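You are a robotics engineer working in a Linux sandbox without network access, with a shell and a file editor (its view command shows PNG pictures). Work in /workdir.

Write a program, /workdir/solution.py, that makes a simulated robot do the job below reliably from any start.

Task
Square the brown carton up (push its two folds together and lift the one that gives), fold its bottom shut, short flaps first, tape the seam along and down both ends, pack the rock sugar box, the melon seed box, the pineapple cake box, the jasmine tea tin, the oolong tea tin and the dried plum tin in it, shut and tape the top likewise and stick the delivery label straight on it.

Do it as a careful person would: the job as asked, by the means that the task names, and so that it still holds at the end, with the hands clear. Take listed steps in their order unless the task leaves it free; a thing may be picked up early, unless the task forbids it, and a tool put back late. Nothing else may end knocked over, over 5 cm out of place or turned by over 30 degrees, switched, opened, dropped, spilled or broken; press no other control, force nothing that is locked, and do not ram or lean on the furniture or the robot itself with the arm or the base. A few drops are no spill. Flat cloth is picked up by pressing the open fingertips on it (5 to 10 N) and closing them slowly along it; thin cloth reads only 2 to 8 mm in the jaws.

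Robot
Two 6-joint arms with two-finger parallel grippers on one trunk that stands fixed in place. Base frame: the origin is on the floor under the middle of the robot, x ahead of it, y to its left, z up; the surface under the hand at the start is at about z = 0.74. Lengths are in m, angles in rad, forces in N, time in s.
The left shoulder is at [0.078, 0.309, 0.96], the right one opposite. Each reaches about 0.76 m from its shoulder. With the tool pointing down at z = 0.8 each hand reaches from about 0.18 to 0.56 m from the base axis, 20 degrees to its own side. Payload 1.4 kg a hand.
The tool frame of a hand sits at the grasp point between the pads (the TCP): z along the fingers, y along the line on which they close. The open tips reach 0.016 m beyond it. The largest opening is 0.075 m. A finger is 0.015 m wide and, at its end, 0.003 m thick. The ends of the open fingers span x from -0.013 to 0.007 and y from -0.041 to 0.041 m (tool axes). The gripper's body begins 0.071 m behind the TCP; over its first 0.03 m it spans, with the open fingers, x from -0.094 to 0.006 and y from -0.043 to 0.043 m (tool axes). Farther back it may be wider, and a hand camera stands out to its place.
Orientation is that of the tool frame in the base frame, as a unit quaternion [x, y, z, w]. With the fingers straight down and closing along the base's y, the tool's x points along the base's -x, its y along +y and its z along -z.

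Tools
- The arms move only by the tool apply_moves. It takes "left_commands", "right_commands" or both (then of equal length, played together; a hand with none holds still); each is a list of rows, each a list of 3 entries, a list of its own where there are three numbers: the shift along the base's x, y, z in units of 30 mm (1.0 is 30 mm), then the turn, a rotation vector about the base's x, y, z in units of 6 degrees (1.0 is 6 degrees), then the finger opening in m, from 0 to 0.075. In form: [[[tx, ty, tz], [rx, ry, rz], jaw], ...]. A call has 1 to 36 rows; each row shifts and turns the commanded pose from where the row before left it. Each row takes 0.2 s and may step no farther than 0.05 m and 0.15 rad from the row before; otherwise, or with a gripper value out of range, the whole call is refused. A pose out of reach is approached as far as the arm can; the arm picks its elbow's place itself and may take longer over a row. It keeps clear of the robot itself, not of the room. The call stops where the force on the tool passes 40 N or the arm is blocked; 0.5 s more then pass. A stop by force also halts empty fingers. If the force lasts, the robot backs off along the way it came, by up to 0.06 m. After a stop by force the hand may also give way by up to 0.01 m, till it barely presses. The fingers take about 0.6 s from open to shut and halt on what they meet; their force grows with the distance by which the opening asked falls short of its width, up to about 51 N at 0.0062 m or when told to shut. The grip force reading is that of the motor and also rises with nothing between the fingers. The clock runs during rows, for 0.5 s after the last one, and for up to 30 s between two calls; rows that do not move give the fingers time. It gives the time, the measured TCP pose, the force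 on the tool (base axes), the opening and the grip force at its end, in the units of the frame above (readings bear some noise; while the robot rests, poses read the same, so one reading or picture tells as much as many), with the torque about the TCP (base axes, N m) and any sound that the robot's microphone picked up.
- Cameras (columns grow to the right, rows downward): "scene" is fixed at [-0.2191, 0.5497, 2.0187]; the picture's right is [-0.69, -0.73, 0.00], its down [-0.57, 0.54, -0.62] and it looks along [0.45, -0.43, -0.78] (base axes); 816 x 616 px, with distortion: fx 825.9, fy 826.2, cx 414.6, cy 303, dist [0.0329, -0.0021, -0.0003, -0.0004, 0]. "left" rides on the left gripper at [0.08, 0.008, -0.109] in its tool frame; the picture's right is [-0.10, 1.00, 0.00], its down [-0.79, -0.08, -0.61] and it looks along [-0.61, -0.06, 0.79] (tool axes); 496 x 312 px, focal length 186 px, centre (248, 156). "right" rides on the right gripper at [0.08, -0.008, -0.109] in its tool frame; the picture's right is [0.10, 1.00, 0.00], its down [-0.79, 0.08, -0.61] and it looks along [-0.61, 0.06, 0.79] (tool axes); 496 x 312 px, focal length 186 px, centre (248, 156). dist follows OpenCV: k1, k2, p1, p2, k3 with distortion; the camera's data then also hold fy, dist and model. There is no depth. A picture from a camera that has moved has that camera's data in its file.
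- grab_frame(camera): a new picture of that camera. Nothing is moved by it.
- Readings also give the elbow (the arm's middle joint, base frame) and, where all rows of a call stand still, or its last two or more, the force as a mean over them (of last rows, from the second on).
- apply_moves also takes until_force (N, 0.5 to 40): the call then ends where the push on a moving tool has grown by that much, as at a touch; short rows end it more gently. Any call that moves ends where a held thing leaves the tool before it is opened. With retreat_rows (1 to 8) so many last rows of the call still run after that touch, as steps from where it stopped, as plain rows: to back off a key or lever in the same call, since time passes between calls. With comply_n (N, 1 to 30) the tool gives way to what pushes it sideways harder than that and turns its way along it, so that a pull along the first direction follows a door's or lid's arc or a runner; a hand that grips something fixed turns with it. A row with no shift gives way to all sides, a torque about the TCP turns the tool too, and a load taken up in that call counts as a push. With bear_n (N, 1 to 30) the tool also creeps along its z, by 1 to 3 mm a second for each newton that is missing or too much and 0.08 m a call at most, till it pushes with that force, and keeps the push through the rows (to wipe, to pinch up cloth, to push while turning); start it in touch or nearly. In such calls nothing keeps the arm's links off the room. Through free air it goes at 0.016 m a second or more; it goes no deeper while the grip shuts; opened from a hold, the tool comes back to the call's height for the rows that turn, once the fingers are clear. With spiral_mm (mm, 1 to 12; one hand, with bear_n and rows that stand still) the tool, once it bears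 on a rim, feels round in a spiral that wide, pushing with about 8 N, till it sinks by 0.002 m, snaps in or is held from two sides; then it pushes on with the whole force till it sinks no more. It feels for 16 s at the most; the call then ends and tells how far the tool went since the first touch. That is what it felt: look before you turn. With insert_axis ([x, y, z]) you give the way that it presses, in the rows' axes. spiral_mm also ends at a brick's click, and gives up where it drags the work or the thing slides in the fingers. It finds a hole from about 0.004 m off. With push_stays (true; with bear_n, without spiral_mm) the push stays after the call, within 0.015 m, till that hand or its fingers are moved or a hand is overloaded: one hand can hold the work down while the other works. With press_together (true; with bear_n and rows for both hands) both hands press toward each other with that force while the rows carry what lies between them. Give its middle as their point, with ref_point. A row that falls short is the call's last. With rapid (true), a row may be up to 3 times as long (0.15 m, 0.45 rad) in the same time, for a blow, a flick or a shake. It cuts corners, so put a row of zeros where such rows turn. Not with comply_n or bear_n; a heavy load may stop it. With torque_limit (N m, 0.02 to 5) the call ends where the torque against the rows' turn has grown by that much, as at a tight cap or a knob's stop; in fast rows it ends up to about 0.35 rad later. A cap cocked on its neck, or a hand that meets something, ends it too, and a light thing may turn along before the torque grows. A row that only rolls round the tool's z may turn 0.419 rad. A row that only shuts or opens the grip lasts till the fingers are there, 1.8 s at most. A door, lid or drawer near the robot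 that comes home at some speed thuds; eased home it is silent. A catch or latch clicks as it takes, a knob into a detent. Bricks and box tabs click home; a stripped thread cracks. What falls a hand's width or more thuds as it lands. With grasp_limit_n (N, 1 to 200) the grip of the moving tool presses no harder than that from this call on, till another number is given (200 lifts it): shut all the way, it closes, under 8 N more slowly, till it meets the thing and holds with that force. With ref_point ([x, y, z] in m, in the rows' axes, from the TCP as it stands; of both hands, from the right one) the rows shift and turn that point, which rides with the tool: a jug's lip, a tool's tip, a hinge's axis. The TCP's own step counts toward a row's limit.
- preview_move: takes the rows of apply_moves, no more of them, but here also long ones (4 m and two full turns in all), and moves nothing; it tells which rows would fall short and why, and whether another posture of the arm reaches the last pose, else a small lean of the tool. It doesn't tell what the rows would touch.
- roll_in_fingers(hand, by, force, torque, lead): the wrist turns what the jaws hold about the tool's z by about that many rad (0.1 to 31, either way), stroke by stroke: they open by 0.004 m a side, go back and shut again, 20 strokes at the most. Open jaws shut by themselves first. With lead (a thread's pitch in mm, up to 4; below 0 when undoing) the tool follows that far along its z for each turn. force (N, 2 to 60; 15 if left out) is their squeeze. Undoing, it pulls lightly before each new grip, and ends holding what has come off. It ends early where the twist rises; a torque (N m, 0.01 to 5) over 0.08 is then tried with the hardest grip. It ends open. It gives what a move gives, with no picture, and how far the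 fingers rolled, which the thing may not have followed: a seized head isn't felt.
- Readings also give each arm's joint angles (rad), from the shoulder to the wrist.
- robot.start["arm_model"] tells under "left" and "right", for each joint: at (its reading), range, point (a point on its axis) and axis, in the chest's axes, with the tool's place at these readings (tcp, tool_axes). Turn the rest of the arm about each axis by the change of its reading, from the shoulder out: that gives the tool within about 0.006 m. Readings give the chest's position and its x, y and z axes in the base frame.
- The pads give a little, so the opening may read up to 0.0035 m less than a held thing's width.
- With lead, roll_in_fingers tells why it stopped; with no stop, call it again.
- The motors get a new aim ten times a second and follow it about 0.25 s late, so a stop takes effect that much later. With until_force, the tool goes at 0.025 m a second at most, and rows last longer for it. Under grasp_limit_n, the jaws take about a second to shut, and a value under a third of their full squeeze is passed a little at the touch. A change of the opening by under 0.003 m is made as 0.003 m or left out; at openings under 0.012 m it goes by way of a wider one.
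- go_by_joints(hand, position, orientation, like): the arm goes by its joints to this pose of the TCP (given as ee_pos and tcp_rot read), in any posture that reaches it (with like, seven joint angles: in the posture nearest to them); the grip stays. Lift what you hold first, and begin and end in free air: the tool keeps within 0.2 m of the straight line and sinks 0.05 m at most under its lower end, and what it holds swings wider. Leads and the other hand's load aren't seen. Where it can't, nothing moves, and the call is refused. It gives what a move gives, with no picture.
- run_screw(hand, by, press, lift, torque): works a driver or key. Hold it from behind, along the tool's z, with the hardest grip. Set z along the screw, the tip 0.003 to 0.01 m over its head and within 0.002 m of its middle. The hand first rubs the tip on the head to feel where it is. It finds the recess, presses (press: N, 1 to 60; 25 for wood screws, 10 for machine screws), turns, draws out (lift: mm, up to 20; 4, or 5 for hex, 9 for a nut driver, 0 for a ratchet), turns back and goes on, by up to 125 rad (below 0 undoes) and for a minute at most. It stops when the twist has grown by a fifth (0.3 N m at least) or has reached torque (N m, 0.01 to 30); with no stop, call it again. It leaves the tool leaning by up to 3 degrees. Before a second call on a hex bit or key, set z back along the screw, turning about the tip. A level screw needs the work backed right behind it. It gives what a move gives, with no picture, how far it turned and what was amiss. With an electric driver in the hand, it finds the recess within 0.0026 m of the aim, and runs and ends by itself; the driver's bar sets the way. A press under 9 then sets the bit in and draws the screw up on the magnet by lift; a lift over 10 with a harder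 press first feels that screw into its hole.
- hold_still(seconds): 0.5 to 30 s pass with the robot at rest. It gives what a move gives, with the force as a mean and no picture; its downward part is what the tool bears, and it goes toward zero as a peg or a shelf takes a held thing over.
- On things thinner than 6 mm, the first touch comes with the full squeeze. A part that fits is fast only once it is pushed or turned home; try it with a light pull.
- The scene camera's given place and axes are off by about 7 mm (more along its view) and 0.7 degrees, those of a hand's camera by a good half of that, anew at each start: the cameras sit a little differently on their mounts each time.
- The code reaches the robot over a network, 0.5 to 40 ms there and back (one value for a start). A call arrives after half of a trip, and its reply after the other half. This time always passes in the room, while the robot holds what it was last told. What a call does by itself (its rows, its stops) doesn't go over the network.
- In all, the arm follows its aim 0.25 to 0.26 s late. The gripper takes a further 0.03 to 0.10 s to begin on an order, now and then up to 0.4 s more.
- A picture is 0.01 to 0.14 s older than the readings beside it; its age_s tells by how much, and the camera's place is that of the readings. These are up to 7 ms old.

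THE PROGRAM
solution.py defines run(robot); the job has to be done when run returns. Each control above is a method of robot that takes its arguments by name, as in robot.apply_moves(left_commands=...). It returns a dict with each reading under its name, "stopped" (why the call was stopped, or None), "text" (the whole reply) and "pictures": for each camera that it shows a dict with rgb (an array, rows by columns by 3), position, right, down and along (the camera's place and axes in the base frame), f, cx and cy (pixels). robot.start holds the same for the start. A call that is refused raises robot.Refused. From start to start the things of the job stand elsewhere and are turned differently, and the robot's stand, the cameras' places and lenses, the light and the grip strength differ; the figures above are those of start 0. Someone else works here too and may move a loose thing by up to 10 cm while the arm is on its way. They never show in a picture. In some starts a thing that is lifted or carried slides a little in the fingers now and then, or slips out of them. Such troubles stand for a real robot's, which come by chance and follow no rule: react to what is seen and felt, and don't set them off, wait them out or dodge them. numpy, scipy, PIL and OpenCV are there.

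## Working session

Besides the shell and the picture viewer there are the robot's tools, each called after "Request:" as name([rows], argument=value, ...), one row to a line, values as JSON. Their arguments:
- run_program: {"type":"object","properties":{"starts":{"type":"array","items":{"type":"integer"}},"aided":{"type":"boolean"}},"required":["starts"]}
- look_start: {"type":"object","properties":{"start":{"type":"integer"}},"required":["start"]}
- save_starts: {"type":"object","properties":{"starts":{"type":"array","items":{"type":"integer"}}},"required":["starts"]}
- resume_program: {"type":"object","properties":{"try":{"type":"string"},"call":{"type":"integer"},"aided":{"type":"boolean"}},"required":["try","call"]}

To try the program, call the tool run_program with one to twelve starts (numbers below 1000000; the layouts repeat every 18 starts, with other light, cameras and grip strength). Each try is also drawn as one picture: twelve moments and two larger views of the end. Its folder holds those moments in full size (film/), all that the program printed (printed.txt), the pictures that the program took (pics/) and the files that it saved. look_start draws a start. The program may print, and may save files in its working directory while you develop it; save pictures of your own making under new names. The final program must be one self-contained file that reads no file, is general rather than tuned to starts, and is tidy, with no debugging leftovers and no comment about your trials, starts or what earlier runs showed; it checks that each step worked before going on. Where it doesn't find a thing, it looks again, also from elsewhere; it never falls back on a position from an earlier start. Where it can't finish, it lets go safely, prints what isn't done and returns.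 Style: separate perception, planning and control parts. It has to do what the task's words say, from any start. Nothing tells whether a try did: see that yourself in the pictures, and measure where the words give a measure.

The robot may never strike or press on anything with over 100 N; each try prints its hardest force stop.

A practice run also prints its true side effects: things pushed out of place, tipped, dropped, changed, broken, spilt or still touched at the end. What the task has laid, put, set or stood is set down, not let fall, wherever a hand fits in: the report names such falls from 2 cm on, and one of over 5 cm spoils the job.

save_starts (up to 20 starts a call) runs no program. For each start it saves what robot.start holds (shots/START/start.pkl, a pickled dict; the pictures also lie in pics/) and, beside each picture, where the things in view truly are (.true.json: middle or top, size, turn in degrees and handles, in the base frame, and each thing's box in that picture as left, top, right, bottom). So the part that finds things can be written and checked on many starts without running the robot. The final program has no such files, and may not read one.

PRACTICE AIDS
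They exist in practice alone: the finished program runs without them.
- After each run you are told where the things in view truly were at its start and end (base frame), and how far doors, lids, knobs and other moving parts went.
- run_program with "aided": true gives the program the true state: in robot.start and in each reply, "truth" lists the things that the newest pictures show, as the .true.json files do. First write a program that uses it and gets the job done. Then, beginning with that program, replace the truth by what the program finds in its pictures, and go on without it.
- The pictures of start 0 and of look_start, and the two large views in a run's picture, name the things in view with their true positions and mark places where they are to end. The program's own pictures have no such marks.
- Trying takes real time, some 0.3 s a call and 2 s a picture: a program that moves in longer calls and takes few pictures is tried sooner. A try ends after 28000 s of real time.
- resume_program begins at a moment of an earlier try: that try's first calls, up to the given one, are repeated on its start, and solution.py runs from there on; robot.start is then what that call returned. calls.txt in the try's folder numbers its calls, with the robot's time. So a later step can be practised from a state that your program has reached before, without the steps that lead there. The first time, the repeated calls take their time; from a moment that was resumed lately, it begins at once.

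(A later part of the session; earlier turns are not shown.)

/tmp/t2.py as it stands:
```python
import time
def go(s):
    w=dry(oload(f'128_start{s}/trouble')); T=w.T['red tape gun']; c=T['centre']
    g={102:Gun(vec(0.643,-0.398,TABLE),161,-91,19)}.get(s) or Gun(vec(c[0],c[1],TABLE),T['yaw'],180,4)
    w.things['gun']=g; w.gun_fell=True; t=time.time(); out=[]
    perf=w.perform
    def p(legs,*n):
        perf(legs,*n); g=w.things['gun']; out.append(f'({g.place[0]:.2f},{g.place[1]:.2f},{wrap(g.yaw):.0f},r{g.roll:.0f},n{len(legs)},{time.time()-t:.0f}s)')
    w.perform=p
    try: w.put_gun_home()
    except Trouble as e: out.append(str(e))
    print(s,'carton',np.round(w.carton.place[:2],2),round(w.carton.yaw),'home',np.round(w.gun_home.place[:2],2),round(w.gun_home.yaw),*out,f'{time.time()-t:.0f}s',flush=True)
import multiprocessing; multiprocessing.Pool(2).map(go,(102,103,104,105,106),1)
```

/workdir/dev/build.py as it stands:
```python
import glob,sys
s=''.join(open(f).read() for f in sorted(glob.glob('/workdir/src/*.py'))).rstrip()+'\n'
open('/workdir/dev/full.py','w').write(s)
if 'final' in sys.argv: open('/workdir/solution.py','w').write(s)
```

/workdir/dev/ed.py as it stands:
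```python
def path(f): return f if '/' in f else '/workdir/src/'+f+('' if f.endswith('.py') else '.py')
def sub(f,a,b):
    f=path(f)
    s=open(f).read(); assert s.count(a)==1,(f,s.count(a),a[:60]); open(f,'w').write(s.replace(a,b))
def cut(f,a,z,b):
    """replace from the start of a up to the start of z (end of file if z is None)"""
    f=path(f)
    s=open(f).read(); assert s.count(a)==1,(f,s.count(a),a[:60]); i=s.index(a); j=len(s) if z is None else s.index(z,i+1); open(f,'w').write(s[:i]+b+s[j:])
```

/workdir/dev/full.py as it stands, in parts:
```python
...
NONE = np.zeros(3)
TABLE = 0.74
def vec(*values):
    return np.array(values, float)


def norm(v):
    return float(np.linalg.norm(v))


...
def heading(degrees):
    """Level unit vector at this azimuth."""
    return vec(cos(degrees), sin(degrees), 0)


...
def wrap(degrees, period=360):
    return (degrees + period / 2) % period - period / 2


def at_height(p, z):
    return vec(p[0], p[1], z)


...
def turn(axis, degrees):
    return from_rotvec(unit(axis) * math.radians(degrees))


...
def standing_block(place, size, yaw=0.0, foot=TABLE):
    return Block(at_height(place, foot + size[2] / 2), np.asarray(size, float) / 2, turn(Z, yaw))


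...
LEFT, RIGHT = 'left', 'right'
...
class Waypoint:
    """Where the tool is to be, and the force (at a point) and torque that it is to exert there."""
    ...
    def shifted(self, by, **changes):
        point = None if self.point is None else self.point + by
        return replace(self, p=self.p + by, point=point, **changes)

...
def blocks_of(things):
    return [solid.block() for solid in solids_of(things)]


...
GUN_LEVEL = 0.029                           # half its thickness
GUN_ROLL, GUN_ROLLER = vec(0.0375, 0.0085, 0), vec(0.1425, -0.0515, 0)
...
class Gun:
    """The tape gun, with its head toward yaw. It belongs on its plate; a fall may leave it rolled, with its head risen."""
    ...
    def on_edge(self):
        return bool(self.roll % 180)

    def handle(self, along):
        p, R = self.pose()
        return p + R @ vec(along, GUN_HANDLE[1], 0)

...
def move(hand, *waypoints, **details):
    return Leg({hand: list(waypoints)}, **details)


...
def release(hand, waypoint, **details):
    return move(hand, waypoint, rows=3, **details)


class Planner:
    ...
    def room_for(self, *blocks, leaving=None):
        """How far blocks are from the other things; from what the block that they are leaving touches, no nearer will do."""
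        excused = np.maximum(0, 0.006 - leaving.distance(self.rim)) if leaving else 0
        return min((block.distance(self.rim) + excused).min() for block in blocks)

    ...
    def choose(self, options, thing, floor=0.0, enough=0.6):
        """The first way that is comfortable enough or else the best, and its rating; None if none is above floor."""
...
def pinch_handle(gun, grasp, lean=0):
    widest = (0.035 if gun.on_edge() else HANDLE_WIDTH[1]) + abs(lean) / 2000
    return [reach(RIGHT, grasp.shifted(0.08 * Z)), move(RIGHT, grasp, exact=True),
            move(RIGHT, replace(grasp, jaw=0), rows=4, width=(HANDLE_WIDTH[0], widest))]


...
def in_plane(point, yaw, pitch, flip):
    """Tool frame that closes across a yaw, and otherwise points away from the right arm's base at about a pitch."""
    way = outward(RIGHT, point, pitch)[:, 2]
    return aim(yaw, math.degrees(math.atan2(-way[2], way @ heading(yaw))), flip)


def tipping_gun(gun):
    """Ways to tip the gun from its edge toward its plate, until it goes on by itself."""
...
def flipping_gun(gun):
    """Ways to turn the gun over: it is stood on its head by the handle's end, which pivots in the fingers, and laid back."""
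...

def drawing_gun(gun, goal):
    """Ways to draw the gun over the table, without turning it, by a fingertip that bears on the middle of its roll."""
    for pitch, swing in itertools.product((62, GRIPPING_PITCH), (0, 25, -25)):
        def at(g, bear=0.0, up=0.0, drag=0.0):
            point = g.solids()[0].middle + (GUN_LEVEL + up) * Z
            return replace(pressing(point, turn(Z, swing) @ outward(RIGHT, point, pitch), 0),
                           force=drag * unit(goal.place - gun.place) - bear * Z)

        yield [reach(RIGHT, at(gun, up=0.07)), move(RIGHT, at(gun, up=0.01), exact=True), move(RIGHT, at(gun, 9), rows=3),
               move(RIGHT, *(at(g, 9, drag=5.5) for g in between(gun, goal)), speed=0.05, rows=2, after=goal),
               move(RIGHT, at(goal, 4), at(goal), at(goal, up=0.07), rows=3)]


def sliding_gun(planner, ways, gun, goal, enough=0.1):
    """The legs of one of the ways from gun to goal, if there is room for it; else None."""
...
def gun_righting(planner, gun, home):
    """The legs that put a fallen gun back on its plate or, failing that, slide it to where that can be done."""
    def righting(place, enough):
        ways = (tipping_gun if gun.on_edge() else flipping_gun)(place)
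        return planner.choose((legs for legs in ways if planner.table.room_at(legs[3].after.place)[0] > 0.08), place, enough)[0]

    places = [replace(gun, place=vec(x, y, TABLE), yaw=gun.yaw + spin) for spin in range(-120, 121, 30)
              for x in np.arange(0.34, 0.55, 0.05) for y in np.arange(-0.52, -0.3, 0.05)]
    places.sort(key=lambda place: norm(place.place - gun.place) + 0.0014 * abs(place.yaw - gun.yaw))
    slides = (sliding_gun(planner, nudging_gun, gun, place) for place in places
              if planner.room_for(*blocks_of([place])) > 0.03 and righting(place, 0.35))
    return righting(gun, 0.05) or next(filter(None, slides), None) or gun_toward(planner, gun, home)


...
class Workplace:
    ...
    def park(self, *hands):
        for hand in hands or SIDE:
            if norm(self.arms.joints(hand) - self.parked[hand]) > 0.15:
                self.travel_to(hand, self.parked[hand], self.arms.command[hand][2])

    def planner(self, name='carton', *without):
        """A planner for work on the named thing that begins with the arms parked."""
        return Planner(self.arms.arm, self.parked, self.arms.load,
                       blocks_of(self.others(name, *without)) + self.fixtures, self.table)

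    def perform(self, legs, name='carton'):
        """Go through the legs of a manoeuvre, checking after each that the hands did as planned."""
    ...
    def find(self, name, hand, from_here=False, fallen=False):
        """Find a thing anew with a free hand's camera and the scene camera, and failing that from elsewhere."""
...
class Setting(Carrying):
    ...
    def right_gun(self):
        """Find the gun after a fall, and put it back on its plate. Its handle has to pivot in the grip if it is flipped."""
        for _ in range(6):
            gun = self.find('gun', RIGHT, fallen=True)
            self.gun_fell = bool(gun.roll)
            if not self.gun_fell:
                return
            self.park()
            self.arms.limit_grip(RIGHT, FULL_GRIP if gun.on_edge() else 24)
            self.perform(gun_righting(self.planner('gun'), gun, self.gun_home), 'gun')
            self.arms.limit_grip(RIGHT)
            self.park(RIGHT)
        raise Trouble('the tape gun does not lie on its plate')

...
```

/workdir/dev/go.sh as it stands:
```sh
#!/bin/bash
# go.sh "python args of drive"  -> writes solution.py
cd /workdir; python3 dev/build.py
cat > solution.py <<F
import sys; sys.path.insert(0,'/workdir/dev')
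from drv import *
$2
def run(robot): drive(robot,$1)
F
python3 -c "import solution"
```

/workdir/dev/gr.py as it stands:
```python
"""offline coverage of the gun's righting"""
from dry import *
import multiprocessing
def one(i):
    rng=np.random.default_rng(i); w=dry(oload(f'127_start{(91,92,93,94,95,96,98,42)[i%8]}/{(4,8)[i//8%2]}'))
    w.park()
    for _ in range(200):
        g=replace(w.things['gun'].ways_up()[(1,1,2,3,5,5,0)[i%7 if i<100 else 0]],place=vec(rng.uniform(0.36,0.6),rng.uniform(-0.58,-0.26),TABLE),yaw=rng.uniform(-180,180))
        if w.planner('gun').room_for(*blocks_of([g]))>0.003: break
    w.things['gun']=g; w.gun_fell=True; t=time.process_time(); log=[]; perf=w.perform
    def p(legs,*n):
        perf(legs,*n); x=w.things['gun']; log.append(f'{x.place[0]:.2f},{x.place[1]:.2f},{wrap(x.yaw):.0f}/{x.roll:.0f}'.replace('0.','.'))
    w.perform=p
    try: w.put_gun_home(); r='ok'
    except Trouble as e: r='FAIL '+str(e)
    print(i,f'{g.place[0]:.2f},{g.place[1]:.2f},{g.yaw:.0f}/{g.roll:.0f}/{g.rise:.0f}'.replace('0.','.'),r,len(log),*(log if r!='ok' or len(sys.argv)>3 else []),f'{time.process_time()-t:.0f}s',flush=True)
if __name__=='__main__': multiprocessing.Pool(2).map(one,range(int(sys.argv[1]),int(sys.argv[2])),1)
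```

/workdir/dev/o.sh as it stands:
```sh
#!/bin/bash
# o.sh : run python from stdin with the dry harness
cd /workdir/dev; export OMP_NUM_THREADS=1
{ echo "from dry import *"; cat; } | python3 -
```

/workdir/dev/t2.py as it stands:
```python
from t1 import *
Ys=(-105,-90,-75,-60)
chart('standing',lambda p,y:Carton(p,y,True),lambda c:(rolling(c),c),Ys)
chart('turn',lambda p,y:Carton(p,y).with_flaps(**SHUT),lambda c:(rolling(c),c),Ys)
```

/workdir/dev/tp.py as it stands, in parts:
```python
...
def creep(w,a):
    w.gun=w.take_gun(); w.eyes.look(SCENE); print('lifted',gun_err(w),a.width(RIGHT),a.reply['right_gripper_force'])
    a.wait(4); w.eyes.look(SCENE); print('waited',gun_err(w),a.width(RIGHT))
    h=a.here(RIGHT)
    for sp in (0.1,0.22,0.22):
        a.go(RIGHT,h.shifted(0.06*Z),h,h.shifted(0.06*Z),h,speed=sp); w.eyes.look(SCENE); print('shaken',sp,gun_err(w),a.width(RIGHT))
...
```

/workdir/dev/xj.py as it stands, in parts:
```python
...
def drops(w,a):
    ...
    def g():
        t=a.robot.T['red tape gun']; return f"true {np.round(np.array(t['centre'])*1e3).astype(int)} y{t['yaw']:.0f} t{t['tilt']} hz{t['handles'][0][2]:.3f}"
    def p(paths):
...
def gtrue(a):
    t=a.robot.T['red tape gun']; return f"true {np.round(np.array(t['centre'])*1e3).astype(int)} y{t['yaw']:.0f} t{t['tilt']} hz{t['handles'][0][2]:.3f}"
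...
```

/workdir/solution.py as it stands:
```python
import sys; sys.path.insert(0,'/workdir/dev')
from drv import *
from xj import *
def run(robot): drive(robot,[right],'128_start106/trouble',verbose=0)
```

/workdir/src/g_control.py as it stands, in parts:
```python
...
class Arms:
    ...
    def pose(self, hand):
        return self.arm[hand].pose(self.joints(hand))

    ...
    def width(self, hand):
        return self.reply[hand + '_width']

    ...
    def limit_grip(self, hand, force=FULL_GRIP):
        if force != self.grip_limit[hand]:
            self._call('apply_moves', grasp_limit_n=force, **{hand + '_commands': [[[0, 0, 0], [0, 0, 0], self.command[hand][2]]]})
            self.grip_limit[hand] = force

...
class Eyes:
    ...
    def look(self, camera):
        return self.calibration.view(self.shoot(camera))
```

Request:
resume_program(try="128_start106", call=593, aided=true)

```text
start 106: the program ran to its end; ended at 2216 s after 107 calls; force stops 0; side effects: none; picture: runs/129_start106/film.png
truly, at the start (base frame, m): brown carton middle [0.444, -0.236, 0.742], turned -83.0 degrees; rock sugar box middle [0.477, 0.015, 0.758], turned 127.0 degrees; brown carton inside top [0.4, -0.241, 0.818], turned -83.0 degrees; melon seed box middle [0.41, -0.072, 0.759], turned -105.0 degrees; pineapple cake box middle [0.575, 0.01, 0.755], turned 156.0 degrees; jasmine tea tin middle [0.295, -0.06, 0.76], turned -51.0 degrees; oolong tea tin middle [0.276, 0.056, 0.76], turned -64.0 degrees; dried plum tin middle [0.65, -0.099, 0.757], turned -105.0 degrees; delivery label middle [0.628, -0.212, 0.815], turned -98.0 degrees; brown carton front bottom flap middle [0.356, -0.246, 0.742], turned to 0.0 degrees (shut 90.0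, open 0.0); brown carton left bottom flap middle [0.356, -0.211, 0.748], turned to 0.0 degrees (shut 90.0, open 0.0); brown carton back bottom flap middle [0.373, -0.395, 0.751], turned to 0.0 degrees (shut 90.0, open 0.0); brown carton left wall middle [0.44, -0.201, 0.748], turned to 2.0 degrees (shut 90.0, open 0.0); brown carton back wall middle [0.462, -0.384, 0.751], turned to 178.0 degrees (shut 90.0, open 0.0); brown carton front top flap middle [0.533, -0.225, 0.742], turned to 0.0 degrees (shut 90.0, open 0.0); brown carton left top flap middle [0.525, -0.191, 0.748], turned to 0.0 degrees (shut 90.0, open 0.0)
truly, at the end (base frame, m): brown carton middle [0.43, -0.111, 0.866], turned -49.0 degrees; rock sugar box middle [0.546, 0.123, 0.758], turned -180.0 degrees; brown carton inside top [0.488, -0.06, 0.911], turned -49.0 degrees; melon seed box middle [0.322, 0.121, 0.759], turned -150.0 degrees; pineapple cake box middle [0.578, 0.013, 0.755], turned 153.0 degrees; jasmine tea tin middle [0.396, 0.119, 0.76], turned -97.0 degrees; oolong tea tin middle [0.471, 0.122, 0.76], turned -15.0 degrees; dried plum tin middle [0.65, -0.099, 0.757], turned -105.0 degrees; delivery label middle [0.628, -0.212, 0.815], turned -98.0 degrees; brown carton left wall middle [0.414, 0.024, 0.866], turned to 89.9 degrees (shut 90.0, open 0.0); brown carton left bottom flap middle [0.439, -0.005, 0.911], turned to 93.9 degrees (shut 90.0, open 0.0); brown carton back wall middle [0.546, -0.009, 0.866], turned to 90.1 degrees (shut 90.0, open 0.0); brown carton back bottom flap middle [0.525, -0.027, 0.944], turned to 45.6 degrees (shut 90.0, open 0.0); brown carton left top flap middle [0.414, 0.024, 0.782], turned to 0.0 degrees (shut 90.0, open 0.0); brown carton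 back top flap middle [0.545, -0.01, 0.778], turned to 0.9 degrees (shut 90.0, open 0.0); brown carton front bottom flap middle [0.451, -0.093, 0.944], turned to 45.7 degrees (shut 90.0, open 0.0)
truly, parts that move: brown carton front bottom flap turns from 90 (shut) to 0 (open) degrees: 0 at the start, -2.8 to 79.1 on the way, 45.7 at the end; brown carton left bottom flap turns from 90 (shut) to 0 (open) degrees: 0 at the start, 0 to 156.9 on the way, 93.9 at the end; brown carton back bottom flap turns from 90 (shut) to 0 (open) degrees: 0 at the start, -0.2 to 79.9 on the way, 45.6 at the end; brown carton left wall turns from 90 (shut) to 0 (open) degrees: 2 at the start, 2 to 135 on the way, 89.9 at the end; brown carton back wall turns from 90 (shut) to 0 (open) degrees: 178 at the start, 45 to 178 on the way, 90.1 at the end; brown carton front top flap turns from 90 (shut) to 0 (open) degrees: 0 at the start, -2.8 to 0.6 on the way, 0.2 at the end; brown carton left top flap turns from 90 (shut) to 0 (open) degrees: 0 at the start, 0 to 0 on the way, 0 at the end; brown carton back top flap turns from 90 (shut) to 0 (open) degrees: 0 at the start, 0 to 3.5 on the way, 0.9 at the end
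G  saw [ 578 -485  766] y124 roll 180 rise 4 | true [ 580 -484  767] y123 t176 hz0.761 call 596
G plan 5 [ 0.48 -0.48] 124 180
G  saw [ 491 -468  766] y141 roll 180 rise 4 | true [ 494 -466  767] y141 t176 hz0.761 call 610
G plan 5 [ 0.44 -0.44] 141 180
G  saw [ 442 -444  766] y142 roll 180 rise 4 | true [ 446 -441  767] y142 t176 hz0.761 call 622
G plan 6 [ 0.39 -0.47] 172 180
G  saw [ 387 -466  766] y171 roll 180 rise 4 | true [ 390 -464  767] y171 t176 hz0.761 call 641
G plan 7 [ 0.311 -0.362] -99 0.0
G  saw [ 325 -168  766] y82 roll 180 rise 4 | true [ 329 -165  767] y81 t176 hz0.761 call 659
G plan 6 [ 0.34 -0.42] 52 180
G  saw [ 336 -409  766] y52 roll 180 rise 4 | true [ 339 -407  767] y52 t176 hz0.761 call 677
G plan 7 [ 0.464 -0.394] 142 0.0
Trying again: the tape gun does not lie on its plate.
   recover at call 693 [ 430 -111  866] y-49 t90 sh90 B 94 86 46 46 T 0 1 0 1
  File "/workdir/dev/xj.py", line 66, in f
    print(f'G  saw {np.round(r.pose()[0]*1e3).astype(int)} y{wrap(r.yaw):.0f} roll {r.roll:.0f} rise {r.rise:.0f} |',gtrue(a),'call',a.robot.n)
                             ^^^^^^
AttributeError: 'Good' object has no attribute 'pose'
 call 700 recovered at [693]
```

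```bash
cd /workdir; cat /tmp/t3.out; sed -n '641,660p' runs/129_start106/calls.txt | cut -c1-150; sed -n 93,113p src/f3_tape.py
```

```text
118_start29 ['jasmine tea tin']
118_start42 ['oolong tea tin']
118_start64 ['rock sugar box', 'pineapple cake box']
118_start68 ['rock sugar box']
118_start71 ['oolong tea tin']
122_start79 ['rock sugar box', 'melon seed box', 'pineapple cake box']
122_start86 ['gun', 'rock sugar box', 'melon seed box', 'pineapple cake box', 'dried plum tin']
127_start42 ['oolong tea tin']
127_start92 ['melon seed box', 'pineapple cake box']
127_start98 ['carton!0.041,0', 'gun!0.051,-0', 'feeder!0.039,0', 'pineapple cake box!0.035,-2', 'jasmine tea tin!0.037,-2', 'oolong tea tin!0.035,-13', 'dried plum tin!0.035,-0']
128_start105 ['jasmine tea tin']
128_start106 ['jasmine tea tin']
128_start107 ['jasmine tea tin']
128_start108 ['gun!0.036,-67']
end
641 2069.9 s grab_frame
642 2079.1 s apply_moves
643 2079.8 s apply_moves
644 2082.9 s apply_moves
645 2084.4 s apply_moves
646 2085.1 s apply_moves
647 2086.8 s apply_moves
648 2094.6 s apply_moves
649 2102.3 s apply_moves
650 2108.0 s apply_moves
651 2109.2 s apply_moves
652 2110.5 s apply_moves
653 2112.0 s apply_moves
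654 2112.0 s grab_frame
655 2112.8 s apply_moves
656 2115.6 s apply_moves
657 2119.4 s apply_moves
658 2119.4 s grab_frame
659 2119.4 s grab_frame
660 2129.0 s apply_moves
def flipping_gun(gun):
    """Ways to turn the gun over: it is stood on its head by the handle's end, which pivots in the fingers, and laid back."""
    def end_at(g, angle):
        p, R = g.pose()
        head = p + R @ GUN_ROLLER
        return head + turn(heading(g.yaw + 90), angle) @ (g.handle(-0.1) - head) - 0.018 * (1 - cos(angle)) * Z

    def waypoint(point, yaw, pitch, flip):
        pitch -= np.interp(point[2], (TABLE + 0.1, TABLE + 0.3), (0, 10))
        return Waypoint(point, in_plane(point, yaw, pitch, flip), 0, 1.5 * Z)

    head, angles = gun.place + gun.pose()[1] @ GUN_ROLLER, (0, 15, 30, 45, 60, 75, 90)
    for spin, pitch, flip in itertools.product((180, -180, 135, -135, 90, -90, 45, -45, 0), (75, 60, 90, 45), (0, 180)):
        yaw = gun.yaw + spin
        after = Gun(head - turn(Z, yaw + 180) @ GUN_ROLLER, yaw + 180)
        up = [waypoint(end_at(gun, angle), gun.yaw, pitch, flip) for angle in angles]
        round_ = [waypoint(head + turn(Z, by) @ (up[-1].p - head), gun.yaw + by, pitch, flip)
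                  for by in np.linspace(0, spin, 2 + abs(spin) // 23)]
        down = [waypoint(end_at(after, angle), yaw, pitch, flip) for angle in angles[::-1]]
        first, last = (replace(w, jaw=0.05, force=NONE) for w in (up[0], down[-1]))
        yield [*pinch_handle(gun, first),
```

View /workdir/runs/129_start106/film.png

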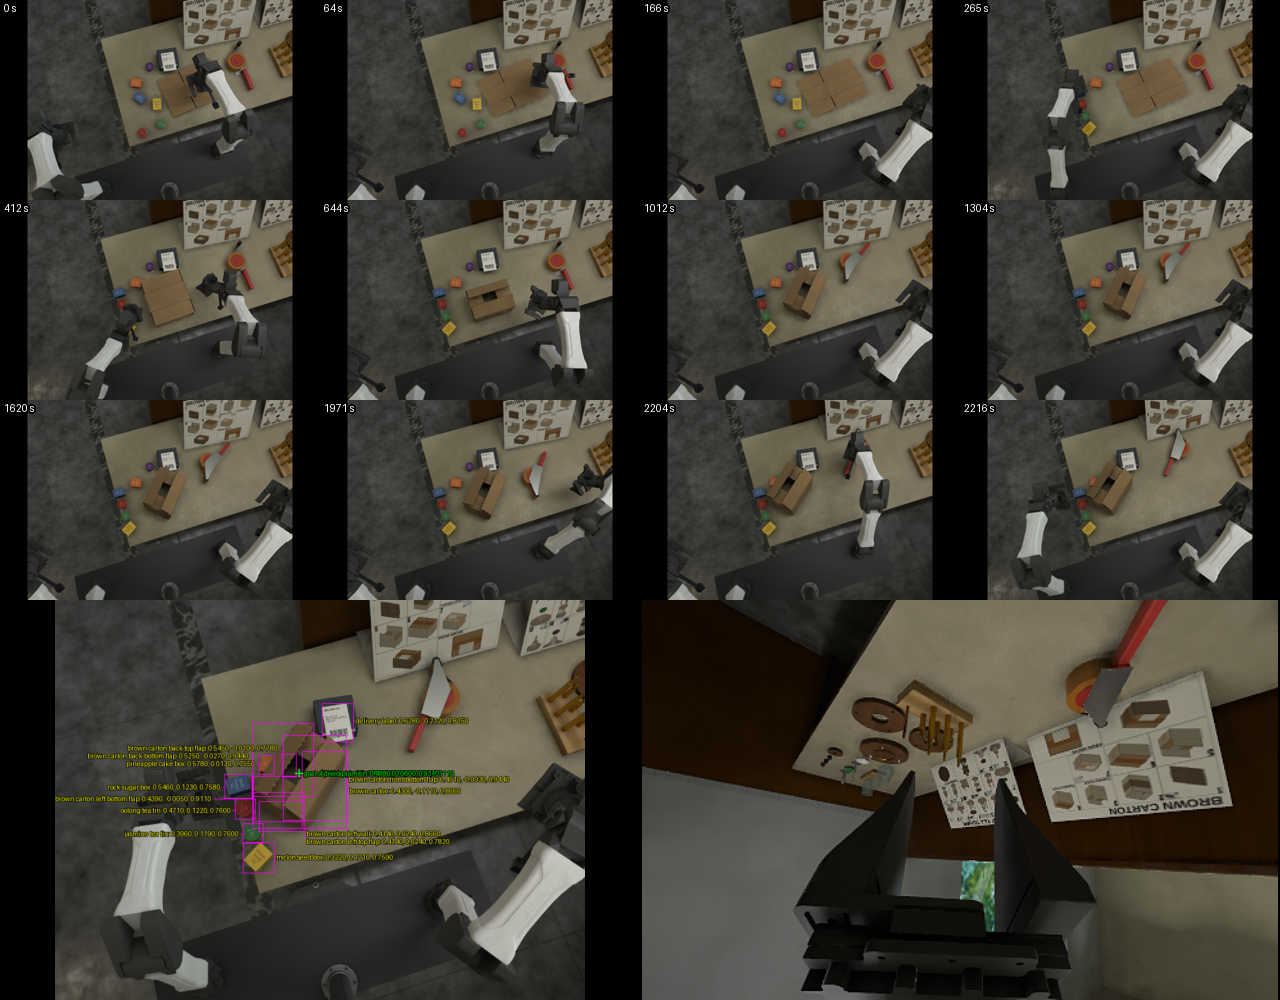

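```bash
cd /workdir; cat src/f0_plan.py | sed -n 1,110p; grep -n "^def aim" -A8 src/*.py; grep -n "^def outward" -A8 src/*.py; grep -n "^def between" -A8 src/*.py; cat dev/gr.py
```

```text
# ======================================================================================
# Planning: manoeuvres and where to do them
# ======================================================================================

class NoRoom(Trouble):
    """There is no way to do some work."""


@dataclass
class Leg:
    """A part of a manoeuvre: waypoints by hand, for one hand or for both in step."""
    chains: dict
    speed: float = 0.08     # 0 for any free way to the waypoint
    rows: int = 1           # at least so many to each waypoint
    exact: bool = False     # what friction leaves of the error is taken out at its end
    level: bool = False     # the same for hands that slide a thing over the table
    feels: bool = False     # it ends bearing down; the error in height that this shows is allowed for in later legs
    hold: float = 0.0       # seconds to stay at its end
    width: tuple = None     # the opening has to end between these
    slack: float = 0.04     # the hands have to end this near to their waypoints
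    sound: str = None       # what has to be heard during it
    opens: bool = False     # the carton has to be seen no longer flat at its end
    after: object = None    # how the thing that is worked on stands at its end
    swept: tuple = ()       # blocks that have to be clear of the other things
    comfort: float = 1.0    # it is rated no higher than this


def reach(hand, waypoint):
    return Leg({hand: [waypoint]}, 0)


def move(hand, *waypoints, **details):
    return Leg({hand: list(waypoints)}, **details)


def both(*pairs, **details):
    return Leg({hand: [pair[hand] for pair in pairs] for hand in SIDE}, **details)


def pinch_card(hand, waypoint):
    return move(hand, replace(waypoint, jaw=0), rows=4, width=(0.0005, 0.007))


def release(hand, waypoint, **details):
    return move(hand, waypoint, rows=3, **details)


class Planner:
    """Rates manoeuvres with a thing, given the arms, their postures and loads, and the other things."""

    def __init__(self, arms, postures, loads, blocks, table):
        self.arms, self.loads, self.blocks, self.table = arms, loads, blocks, table
        self.resting = {hand: arms[hand].balls(postures[hand], OPEN, loads[hand]) + vec(0, 0, 0, 0.02) for hand in SIDE}
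        self.rim = np.vstack([block.rim() for block in blocks + ROBOT_BODY])
        self.rim = self.rim[(self.rim[:, 2] > TABLE - 0.01) & (self.rim[:, 0] < 0.85)]

    def room_for(self, *blocks, leaving=None):
        """How far blocks are from the other things; from what the block that they are leaving touches, no nearer will do."""
        excused = np.maximum(0, 0.006 - leaving.distance(self.rim)) if leaving else 0
        return min((block.distance(self.rim) + excused).min() for block in blocks)

    def footing(self, carton):
        """How safely the carton stands there: on the table and clear of the other things."""
        hull = carton.hull()
        middle, corners = (self.table.room_at(carton.place + share * (hull.corners() - hull.middle)).min()
                           for share in ((0.5, 0.5) if carton.lying else (0.65, 1.0)))
        return min(self.room_for(hull), middle, corners + 0.0115) / 0.025

    def rate(self, legs, thing, floor=0.0):
        """How comfortable a manoeuvre is, in joint room and clearance; the rating stops once it is under floor."""
        worst = min([leg.comfort for leg in legs] + [
            self.room_for(*leg.swept, leaving=leg.level and thing.hull()) / 0.02 for leg in legs if leg.swept])
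        for leg in legs:
            for hand, chain in leg.chains.items():
                for waypoint in chain:
                    if worst < floor:
                        return worst
                    worst = min(worst, self.arms[hand].aims(waypoint, self.loads[hand])[1] / 0.3)
        balls, commanded, pushes, work = dict(self.resting), dict(self.resting), {}, blocks_of([thing])
        for leg in legs:
            later = work if leg.after is None else blocks_of([leg.after])
            spaces = {hand: Space(self.arms[hand], self.blocks + work * (leg.speed == 0), None, self.loads[hand],
                                  work if later is work else ()) for hand in leg.chains}
            for waypoints in zip(*leg.chains.values()):
                for (hand, space), w in zip(spaces.items(), waypoints):
                    if worst < floor:
                        return worst
                    q = space.arm.joints(w.p, w.R)[0]
                    space.others, balls[hand] = balls[OTHER[hand]], space.arm.balls(q, w.jaw, space.load)
                    worst = min(worst, space.clearance(q, w.jaw, leg.speed == 0) / 0.02)
                    pushes[hand] = norm(w.force) > 4
                    commanded[hand] = space.arm.commanded_balls(w, space.load) if pushes[hand] or space.load else balls[hand]
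                    if any(pushes.values()):
                        worst = min(worst, allowed(commanded[hand], commanded[OTHER[hand]]) / 0.012)
            work = later
        return worst

    def choose(self, options, thing, floor=0.0, enough=0.6):
        """The first way that is comfortable enough or else the best, and its rating; None if none is above floor."""
        best = None
        for legs in options:
            rating = self.rate(legs, thing, floor)
            if rating > floor:
                best, floor = legs, rating
                if rating >= enough:
                    break
        return best, floor

    def can_slide(self, carton, floor=0.15):
        """Whether the hands can get at the carton to slide it."""
src/a_geometry.py:83:def aim(toward, pitch, roll=0):
src/a_geometry.py-84-    """Tool frame with the fingers toward an azimuth, pitched below the level, closing level."""
src/a_geometry.py-85-    return frame(cos(pitch) * heading(toward) - sin(pitch) * Z, heading(toward + 90)) @ turn(Z, roll)
src/a_geometry.py-86-
src/a_geometry.py-87-
src/a_geometry.py-88-def box_distance(local, half, is_round):
src/a_geometry.py-89-    """Distance of points from a box or an upright cylinder about the origin; below 0 inside."""
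src/a_geometry.py-90-    d = np.abs(local)
src/a_geometry.py-91-    d[..., 0] = np.where(is_round, np.hypot(d[..., 0], d[..., 1]), d[..., 0])
src/f1_carton.py:47:def outward(hand, point, pitch):
src/f1_carton.py-48-    """Tool frame with the fingers pointing straight away from the arm's base."""
src/f1_carton.py-49-    return aim(azimuth(point - arm_base(hand)), pitch)
src/f1_carton.py-50-
src/f1_carton.py-51-
src/f1_carton.py-52-def sliding(carton, goal):
src/f1_carton.py-53-    """Ways to slide the carton, flat or nearly so, to a goal, with a fingertip bearing on each half."""
src/f1_carton.py-54-    flat, end, high = carton.flattened(), goal.flattened(), 0.07 + 2 * HALF_WIDTH * sin(carton.shear)
src/f1_carton.py-55-    pairs = [((-0.15, 0), (0.15, 0)), ((-0.11, 0), (0.11, 0)), ((-0.165, -0.09), (0.12, 0)), ((-0.15, 0), (0.15, 0.08))]
src/f1_carton.py:13:def between(a, b, step=0.03):
src/f1_carton.py-14-    """A thing on its way from one place to another, the ends included."""
src/f1_carton.py-15-    spin = wrap(b.yaw - a.yaw)
src/f1_carton.py-16-    count = 2 + int(max(norm(b.place - a.place) / step, abs(spin) / 10))
src/f1_carton.py-17-    return [replace(a, place=a.place + (b.place - a.place) * t, yaw=a.yaw + spin * t) for t in np.linspace(0, 1, count)]
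src/f1_carton.py-18-
src/f1_carton.py-19-
src/f1_carton.py-20-def passing(a, b):
src/f1_carton.py-21-    """How the carton may come to rest on its way from one place and shape to another."""
"""offline coverage of the gun's righting"""
from dry import *
def one(i):
    rng=np.random.default_rng(i); w=dry(oload(f'127_start{(91,92,93,94,95,96,98,42)[i%8]}/{(4,8)[i//8%2]}'))
    w.park()
    for _ in range(200):
        g=replace(w.things['gun'].ways_up()[(1,1,2,3,5,5,0)[i%7 if i<100 else 0]],place=vec(rng.uniform(0.36,0.6),rng.uniform(-0.58,-0.26),TABLE),yaw=rng.uniform(-180,180))
        if w.planner('gun').room_for(*blocks_of([g]))>0.003: break
    w.things['gun']=g; w.gun_fell=True; t=time.process_time(); log=[]; perf=w.perform
    def p(legs,*n):
        perf(legs,*n); x=w.things['gun']; log.append(f'{x.place[0]:.2f},{x.place[1]:.2f},{wrap(x.yaw):.0f}/{x.roll:.0f}'.replace('0.','.'))
    w.perform=p
    try: w.put_gun_home(); r='ok'
    except Trouble as e: r='FAIL '+str(e)
    print(i,f'{g.place[0]:.2f},{g.place[1]:.2f},{g.yaw:.0f}/{g.roll:.0f}/{g.rise:.0f}'.replace('0.','.'),r,len(log),*(log if r!='ok' or len(sys.argv)>3 else []),f'{time.process_time()-t:.0f}s',flush=True)
if __name__=='__main__': multiprocessing.Pool(2).map(one,range(int(sys.argv[1]),int(sys.argv[2])),1)
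```

```bash
cd /workdir; cat >> dev/xj.py <<'E'
def hang(w,a):
    g=w.find('gun',RIGHT,fallen=True); w.park()
    for goal in (vec(0.48,-0.48,TABLE),vec(0.42,-0.46,TABLE)):
        w.perform(sliding_gun(w.planner('gun'),drawing_gun,g,replace(g,place=goal),0.01),'gun'); w.park(RIGHT); g=w.find('gun',RIGHT); w.park()
    w.perform(sliding_gun(w.planner('gun'),nudging_gun,g,replace(g,place=vec(0.39,-0.47,TABLE),yaw=172),0.01),'gun'); w.park(RIGHT); g=w.find('gun',RIGHT); w.park()
    legs=w.planner('gun').choose(flipping_gun(g),g)[0]; up=legs[3].chains[RIGHT][:7]
    def show(tag):
        w.eyes.look(SCENE); t=a.robot.T['red tape gun']; p,R=a.pose(RIGHT)
        print('G',tag,gtrue(a),'pivot-origin %.3f'%norm(p-t['centre']),'tcp',np.round(p,3),'z',np.round(R[:,2],2),'w',a.width(RIGHT),a.reply['right_gripper_force'])
    a.limit_grip(RIGHT,24); w.perform(legs[:3],'gun'); show('pinched')
    w.perform([move(RIGHT,*up[:5],speed=0.07,rows=2)]); show('60')
    w.perform([move(RIGHT,*up[5:],up[-1].shifted(0.02*Z),speed=0.07,rows=2)]); show('up')
    for f in (16,11,7,4):
        a.limit_grip(RIGHT,f); w.perform([move(RIGHT,up[-1].shifted(0.025*Z),up[-1].shifted(0.02*Z),rows=4)]); show(f)
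E
dev/go.sh "[hang],'128_start106/trouble',verbose=0" "from xj import *"; grep -n "def limit_grip" -A8 src/g_control.py; grep -n "grasp_limit" src/*.py
```

```text
181:    def limit_grip(self, hand, force=FULL_GRIP):
182-        if force != self.grip_limit[hand]:
183-            self._call('apply_moves', grasp_limit_n=force, **{hand + '_commands': [[[0, 0, 0], [0, 0, 0], self.command[hand][2]]]})
184-            self.grip_limit[hand] = force
185-
186-    def grip(self, hand, jaw):
187-        """Open or shut the fingers where they are; returns the opening reached."""
188-        self._play({hand: [(*self.command[hand][:2], jaw)] * 3})
189-        return self.width(hand)
src/g_control.py:183:            self._call('apply_moves', grasp_limit_n=force, **{hand + '_commands': [[[0, 0, 0], [0, 0, 0], self.command[hand][2]]]})
```

Request:
resume_program(try="128_start106", call=593, aided=true)

```text
start 106: the program ran to its end; ended at 1998 s after 48 calls; force stops 0; side effects: tp gun is still touched; picture: runs/130_start106/film.png
truly, at the start (base frame, m): brown carton middle [0.444, -0.236, 0.742], turned -83.0 degrees; rock sugar box middle [0.477, 0.015, 0.758], turned 127.0 degrees; brown carton inside top [0.4, -0.241, 0.818], turned -83.0 degrees; melon seed box middle [0.41, -0.072, 0.759], turned -105.0 degrees; pineapple cake box middle [0.575, 0.01, 0.755], turned 156.0 degrees; jasmine tea tin middle [0.295, -0.06, 0.76], turned -51.0 degrees; oolong tea tin middle [0.276, 0.056, 0.76], turned -64.0 degrees; dried plum tin middle [0.65, -0.099, 0.757], turned -105.0 degrees; delivery label middle [0.628, -0.212, 0.815], turned -98.0 degrees; brown carton front bottom flap middle [0.356, -0.246, 0.742], turned to 0.0 degrees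 (shut 90.0, open 0.0); brown carton left bottom flap middle [0.356, -0.211, 0.748], turned to 0.0 degrees (shut 90.0, open 0.0); brown carton back bottom flap middle [0.373, -0.395, 0.751], turned to 0.0 degrees (shut 90.0, open 0.0); brown carton left wall middle [0.44, -0.201, 0.748], turned to 2.0 degrees (shut 90.0, open 0.0); brown carton back wall middle [0.462, -0.384, 0.751], turned to 178.0 degrees (shut 90.0, open 0.0); brown carton front top flap middle [0.533, -0.225, 0.742], turned to 0.0 degrees (shut 90.0, open 0.0); brown carton left top flap middle [0.525, -0.191, 0.748], turned to 0.0 degrees (shut 90.0, open 0.0)
truly, at the end (base frame, m): brown carton middle [0.389, -0.188, 0.866], turned -41.0 degrees; rock sugar box middle [0.546, 0.123, 0.758], turned -180.0 degrees; brown carton inside top [0.439, -0.13, 0.911], turned -41.0 degrees; melon seed box middle [0.322, 0.121, 0.759], turned -150.0 degrees; pineapple cake box middle [0.575, 0.01, 0.755], turned 156.0 degrees; jasmine tea tin middle [0.396, 0.119, 0.76], turned -97.0 degrees; oolong tea tin middle [0.471, 0.122, 0.76], turned -15.0 degrees; dried plum tin middle [0.65, -0.099, 0.757], turned -105.0 degrees; delivery label middle [0.628, -0.212, 0.815], turned -98.0 degrees; red tape gun middle [0.392, -0.472, 0.767], turned 172.0 degrees; carton leaflet middle [0.779, -0.562, 0.873], turned -95.0 degrees; brown carton right top flap middle [0.523, -0.202, 0.782], turned to 1.5 degrees (shut 90.0, open 0.0); brown carton right wall middle [0.524, -0.203, 0.866], turned to 89.9 degrees (shut 90.0, open 0.0); brown carton front top flap middle [0.389, -0.188, 0.778], turned to 0.2 degrees (shut 90.0, open 0.0); label feeder middle [0.653, -0.216, 0.777], turned -98.0 degrees; brown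 carton right bottom flap middle [0.495, -0.178, 0.916], turned to 86.5 degrees (shut 90.0, open 0.0)
truly, parts that move: brown carton front bottom flap turns from 90 (shut) to 0 (open) degrees: 0 at the start, 0 to 45.7 on the way, 45.7 at the end; brown carton left bottom flap turns from 90 (shut) to 0 (open) degrees: 0 at the start, 0 to 94.1 on the way, 94.1 at the end; brown carton back bottom flap turns from 90 (shut) to 0 (open) degrees: 0 at the start, 0 to 45.6 on the way, 45.6 at the end; brown carton left wall turns from 90 (shut) to 0 (open) degrees: 2 at the start, 2 to 2 on the way, 2 at the end; brown carton back wall turns from 90 (shut) to 0 (open) degrees: 178 at the start, 90.1 to 178 on the way, 90.1 at the end; brown carton front top flap turns from 90 (shut) to 0 (open) degrees: 0 at the start, 0 to 0.2 on the way, 0.2 at the end; brown carton left top flap turns from 90 (shut) to 0 (open) degrees: 0 at the start, 0 to 0 on the way, 0 at the end; brown carton back top flap turns from 90 (shut) to 0 (open) degrees: 0.8 at the start, 0.8 to 0.8 on the way, 0.8 at the end
   at leg 2 of 3 [ 389 -188  866] y-41 t90 sh90 B 94 86 46 46 T 0 2 0 1 [-2.  0. -4.] 0.0267
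TROUBLE in hang the right hand does not hold what it should | perform:2829 call 641 recovered at []
```

```bash
cd /workdir; grep -n "^HANDLE_WIDTH" src/*.py; cd dev; python3 - <<'E'
from ed import *
sub('f3_tape',"move(RIGHT, replace(grasp, jaw=0), rows=4, width=(HANDLE_WIDTH[0], widest))]","move(RIGHT, replace(grasp, jaw=0), rows=8, width=(HANDLE_WIDTH[0], widest))]")
sub('/workdir/dev/xj.py',"w.perform(legs[:3],'gun'); show('pinched')","w.perform([replace(l,width=None) for l in legs[:3]],'gun'); show('pinched')")
E
cd ..; dev/go.sh "[hang],'128_start106/trouble',verbose=0" "from xj import *"
```

```text
(no output)
```

Request:
resume_program(try="128_start106", call=593, aided=true)

```text
start 106: the program ran to its end; ended at 2023 s after 67 calls; force stops 0; side effects: tp gun is still touched; picture: runs/131_start106/film.png
truly, at the start (base frame, m): brown carton middle [0.444, -0.236, 0.742], turned -83.0 degrees; rock sugar box middle [0.477, 0.015, 0.758], turned 127.0 degrees; brown carton inside top [0.4, -0.241, 0.818], turned -83.0 degrees; melon seed box middle [0.41, -0.072, 0.759], turned -105.0 degrees; pineapple cake box middle [0.575, 0.01, 0.755], turned 156.0 degrees; jasmine tea tin middle [0.295, -0.06, 0.76], turned -51.0 degrees; oolong tea tin middle [0.276, 0.056, 0.76], turned -64.0 degrees; dried plum tin middle [0.65, -0.099, 0.757], turned -105.0 degrees; delivery label middle [0.628, -0.212, 0.815], turned -98.0 degrees; brown carton front bottom flap middle [0.356, -0.246, 0.742], turned to 0.0 degrees (shut 90.0, open 0.0); brown carton left bottom flap middle [0.356, -0.211, 0.748], turned to 0.0 degrees (shut 90.0, open 0.0); brown carton back bottom flap middle [0.373, -0.395, 0.751], turned to 0.0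 degrees (shut 90.0, open 0.0); brown carton left wall middle [0.44, -0.201, 0.748], turned to 2.0 degrees (shut 90.0, open 0.0); brown carton back wall middle [0.462, -0.384, 0.751], turned to 178.0 degrees (shut 90.0, open 0.0); brown carton front top flap middle [0.533, -0.225, 0.742], turned to 0.0 degrees (shut 90.0, open 0.0); brown carton left top flap middle [0.525, -0.191, 0.748], turned to 0.0 degrees (shut 90.0, open 0.0)
truly, at the end (base frame, m): brown carton middle [0.389, -0.188, 0.866], turned -41.0 degrees; rock sugar box middle [0.546, 0.123, 0.758], turned -180.0 degrees; brown carton inside top [0.439, -0.13, 0.911], turned -41.0 degrees; melon seed box middle [0.322, 0.121, 0.759], turned -150.0 degrees; pineapple cake box middle [0.575, 0.01, 0.755], turned 156.0 degrees; jasmine tea tin middle [0.396, 0.119, 0.76], turned -97.0 degrees; oolong tea tin middle [0.471, 0.122, 0.76], turned -15.0 degrees; dried plum tin middle [0.65, -0.099, 0.757], turned -105.0 degrees; delivery label middle [0.628, -0.212, 0.815], turned -98.0 degrees; red tape gun middle [0.265, -0.464, 0.9], turned 172.0 degrees; brown carton front bottom flap middle [0.407, -0.167, 0.944], turned to 45.7 degrees (shut 90.0, open 0.0); brown carton right bottom flap middle [0.495, -0.178, 0.916], turned to 86.5 degrees (shut 90.0, open 0.0); brown carton front top flap middle [0.389, -0.188, 0.778], turned to 0.2 degrees (shut 90.0, open 0.0); brown carton right wall middle [0.524, -0.203, 0.866], turned to 89.9 degrees (shut 90.0, open 0.0); brown carton left bottom flap middle [0.383, -0.082, 0.91], turned to 94.1 degrees (shut 90.0, open 0.0); brown carton back bottom flap middle [0.472, -0.092, 0.944], turned to 45.6 degrees (shut 90.0, open 0.0)
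truly, parts that move: brown carton front bottom flap turns from 90 (shut) to 0 (open) degrees: 0 at the start, 0 to 45.7 on the way, 45.7 at the end; brown carton left bottom flap turns from 90 (shut) to 0 (open) degrees: 0 at the start, 0 to 94.1 on the way, 94.1 at the end; brown carton back bottom flap turns from 90 (shut) to 0 (open) degrees: 0 at the start, 0 to 45.6 on the way, 45.6 at the end; brown carton left wall turns from 90 (shut) to 0 (open) degrees: 2 at the start, 2 to 2 on the way, 2 at the end; brown carton back wall turns from 90 (shut) to 0 (open) degrees: 178 at the start, 90.1 to 178 on the way, 90.1 at the end; brown carton front top flap turns from 90 (shut) to 0 (open) degrees: 0 at the start, 0 to 0.2 on the way, 0.2 at the end; brown carton left top flap turns from 90 (shut) to 0 (open) degrees: 0 at the start, 0 to 0 on the way, 0 at the end; brown carton back top flap turns from 90 (shut) to 0 (open) degrees: 0.8 at the start, 0.8 to 0.8 on the way, 0.8 at the end
G pinched true [ 391 -470  767] y175 t176 hz0.762 pivot-origin 0.099 tcp [ 0.486 -0.498  0.758] z [ 0.25 -0.02 -0.97] w 0.0218 23.0
G 60 true [ 330 -471  867] y176 t132 hz0.937 pivot-origin 0.108 tcp [ 0.381 -0.491  0.96 ] z [ 0.33 -0.04 -0.94] w 0.0221 19.8
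G up true [ 227 -462  914] y175 t123 hz0.992 pivot-origin 0.109 tcp [ 0.263 -0.481  1.015] z [ 0.33 -0.03 -0.94] w 0.0218 26.1
G 16 true [ 238 -461  909] y174 t115 hz0.993 pivot-origin 0.111 tcp [ 0.261 -0.479  1.016] z [ 0.32 -0.02 -0.95] w 0.0218 17.9
G 11 true [ 253 -462  902] y172 t107 hz0.992 pivot-origin 0.114 tcp [ 0.259 -0.479  1.014] z [ 0.32 -0.02 -0.95] w 0.0221 11.5
G 7 true [ 265 -464  900] y172 t100 hz0.992 pivot-origin 0.116 tcp [ 0.257 -0.48   1.015] z [ 0.31 -0.02 -0.95] w 0.0224 7.3
G 4 true [ 265 -464  900] y172 t100 hz0.992 pivot-origin 0.116 tcp [ 0.257 -0.479  1.015] z [ 0.31 -0.02 -0.95] w 0.0224 7.6
hang  call 660 cpu 11 [ 389 -188  866] y-41 t90 sh90 B 94 86 46 46 T 0 2 0 1
DONE recovered at []
```

```bash
cd /workdir/dev; python3 - <<'E'
from ed import *
cut('f3_tape','def flipping_gun(gun):','def drawing_gun','''def flipping_gun(gun, after):
    """Ways to turn the gun over. It is lifted by the handle's end, which pivots in the fingers, until it hangs;
    then it is swung past the upright and laid back."""
    def arc(g, hold):
        head = g.place + g.pose()[1] @ GUN_ROLLER + GUN_LEVEL * Z
        points = [head + turn(heading(g.yaw + 90), angle) @ (g.handle(hold) - head) for angle in range(0, 76, 15)]
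        return [*points, at_height(points[-1], TABLE + 0.29)]

    def waypoint(point, yaw, pitch, flip, swing=0.0):
        return Waypoint(point, turn(heading(yaw + 90), swing) @ in_plane(point, yaw, pitch, flip), 0, 2 * Z)

    rising, sinking, spin = arc(gun, -0.1), arc(after, -0.112)[::-1], wrap(after.yaw + 180 - gun.yaw)
    for by, pitch, flip in itertools.product((spin, spin - math.copysign(360, spin)), (75, 60, 90, 45), (0, 180)):
        up = [waypoint(p, gun.yaw, angle, flip) for p, angle in zip(rising, np.linspace(pitch, 72, 7))]
        way = np.linspace([*rising[-1], gun.yaw], [*sinking[0], gun.yaw + by], 4 + int(abs(by) / 25))
        over = [waypoint(place[:3], place[3], 72, flip) for place in way]
        down = [waypoint(p, gun.yaw + by, 72, flip, swing) for p, swing in zip(sinking, (38, 38, 34, 26, 18, 10, 5))]
        hanging = [standing_block(at_height(place[:3], TABLE), (0.15, 0.12, 0.25), place[3]) for place in way[1:]]
        first, last = (replace(w, jaw=0.05, force=NONE) for w in (up[0], down[-1]))
        yield [*pinch_handle(gun, first),
               move(RIGHT, *up, *over, *down, speed=0.07, rows=2, after=after, swept=hanging + blocks_of([after])),
               move(RIGHT, replace(last, jaw=0), rows=3), release(RIGHT, last), move(RIGHT, last.shifted(0.08 * Z))]


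''')
sub('f3_tape','''        ways = (tipping_gun if gun.on_edge() else flipping_gun)(place)
''','''        ways = tipping_gun(place) if gun.on_edge() else flipping_gun(place, landing)
''')
sub('f3_tape','''    places = [replace(gun, place=vec(x, y, TABLE), yaw=gun.yaw + spin) for spin in range(-120''','''    landing = max((Gun(vec(0.43, y, TABLE), -10) for y in (-0.47, -0.52, -0.42, -0.57)),
                  key=lambda place: min(0.05, planner.room_for(*blocks_of([place]))))
    places = [replace(gun, place=vec(x, y, TABLE), yaw=gun.yaw + spin) for spin in range(-120''')
sub('i_setup',"if gun.on_edge() else 24)","if gun.on_edge() else 11)")
E
grep -n "def standing_block" -A4 ../src/*.py; python3 build.py; cd ..; dev/o.sh < /tmp/t2.py; cd dev; OMP_NUM_THREADS=1 python3 gr.py 100 116 v
```

```text
../src/a_geometry.py:122:def standing_block(place, size, yaw=0.0, foot=TABLE):
../src/a_geometry.py-123-    return Block(at_height(place, foot + size[2] / 2), np.asarray(size, float) / 2, turn(Z, yaw))
../src/a_geometry.py-124-
../src/a_geometry.py-125-
102 carton [ 0.44 -0.13] -46 home [ 0.6  -0.47] 2 no way to move the tape gun 12s
103 carton [ 0.44 -0.13] -45 home [ 0.45 -0.6 ] -14 (0.48,-0.48,126,r180,n5,14s) (0.46,-0.51,28,r180,n6,27s) (0.45,-0.60,-14,r180,n6,40s) (0.45,-0.60,-14,r180,n6,53s) (0.45,-0.60,-14,r180,n6,66s) (0.45,-0.60,-14,r180,n6,80s) the tape gun does not lie on its plate 80s
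104 carton [ 0.39 -0.12] -42 home [ 0.36 -0.55] 3 (0.36,-0.55,3,r180,n6,11s) (0.36,-0.55,3,r180,n6,22s) (0.36,-0.55,3,r180,n6,34s) (0.36,-0.55,3,r180,n6,46s) (0.36,-0.55,3,r180,n6,58s) (0.36,-0.55,3,r180,n6,69s) the tape gun does not lie on its plate 69s
106 carton [ 0.43 -0.13] -41 home [ 0.48 -0.62] 0 (0.48,-0.48,123,r180,n5,14s) (0.48,-0.58,37,r180,n6,26s) (0.48,-0.62,-0,r180,n6,38s) (0.48,-0.62,-0,r180,n6,49s) (0.48,-0.62,-0,r180,n6,60s) (0.48,-0.62,-0,r180,n6,71s) the tape gun does not lie on its plate 71s
105 carton [ 0.37 -0.09] -50 home [ 0.5  -0.61] -21 (0.52,-0.48,114,r180,n5,18s) (0.51,-0.53,60,r180,n6,35s) (0.50,-0.61,-21,r180,n6,51s) (0.50,-0.61,-21,r180,n6,65s) (0.50,-0.61,-21,r180,n6,80s) (0.50,-0.61,-21,r180,n6,95s) the tape gun does not lie on its plate 95s
101 .59,-.46,103/180/4 FAIL the tape gun does not lie on its plate 6 .52,-.59,40/180 .49,-.65,13/180 .49,-.65,13/180 .49,-.65,13/180 .49,-.65,13/180 .49,-.65,13/180 76s
100 .56,-.39,-76/180/4 FAIL the tape gun does not lie on its plate 6 .56,-.44,-76/180 .55,-.52,25/180 .55,-.52,25/180 .55,-.52,25/180 .55,-.52,25/180 .55,-.52,25/180 77s
102 .40,-.39,117/180/4 FAIL the tape gun does not lie on its plate 6 .44,-.58,24/180 .46,-.66,-16/180 .46,-.66,-16/180 .46,-.66,-16/180 .46,-.66,-16/180 .46,-.66,-16/180 71s
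103 .44,-.51,-114/180/4 FAIL the tape gun does not lie on its plate 6 .49,-.65,13/180 .49,-.65,13/180 .49,-.65,13/180 .49,-.65,13/180 .49,-.65,13/180 .49,-.65,13/180 76s
105 .48,-.45,-106/180/4 FAIL the tape gun does not lie on its plate 6 .49,-.62,29/180 .49,-.62,29/180 .49,-.62,29/180 .49,-.62,29/180 .49,-.62,29/180 .49,-.62,29/180 70s
104 .56,-.36,-102/180/4 FAIL the tape gun does not lie on its plate 6 .50,-.56,4/180 .50,-.56,4/180 .50,-.56,4/180 .50,-.56,4/180 .50,-.56,4/180 .50,-.56,4/180 81s
107 .52,-.43,1/180/4 FAIL the tape gun does not lie on its plate 6 .52,-.69,25/180 .52,-.69,25/180 .52,-.69,25/180 .52,-.69,25/180 .52,-.69,25/180 .52,-.69,25/180 68s
106 .44,-.52,-64/180/4 FAIL the tape gun does not lie on its plate 6 .46,-.64,30/180 .46,-.64,30/180 .46,-.64,30/180 .46,-.64,30/180 .46,-.64,30/180 .46,-.64,30/180 75s
108 .57,-.38,-138/180/4 FAIL the tape gun does not lie on its plate 6 .56,-.44,-138/180 .56,-.47,-73/180 .55,-.52,25/180 .55,-.52,25/180 .55,-.52,25/180 .55,-.52,25/180 75s
109 .44,-.39,-110/180/4 FAIL the tape gun does not lie on its plate 6 .48,-.52,-110/180 .49,-.65,13/180 .49,-.65,13/180 .49,-.65,13/180 .49,-.65,13/180 .49,-.65,13/180 74s
Still running in the background as job /tmp/bash_jobs.1000/4c9fb590c598 (pid 21987).
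```

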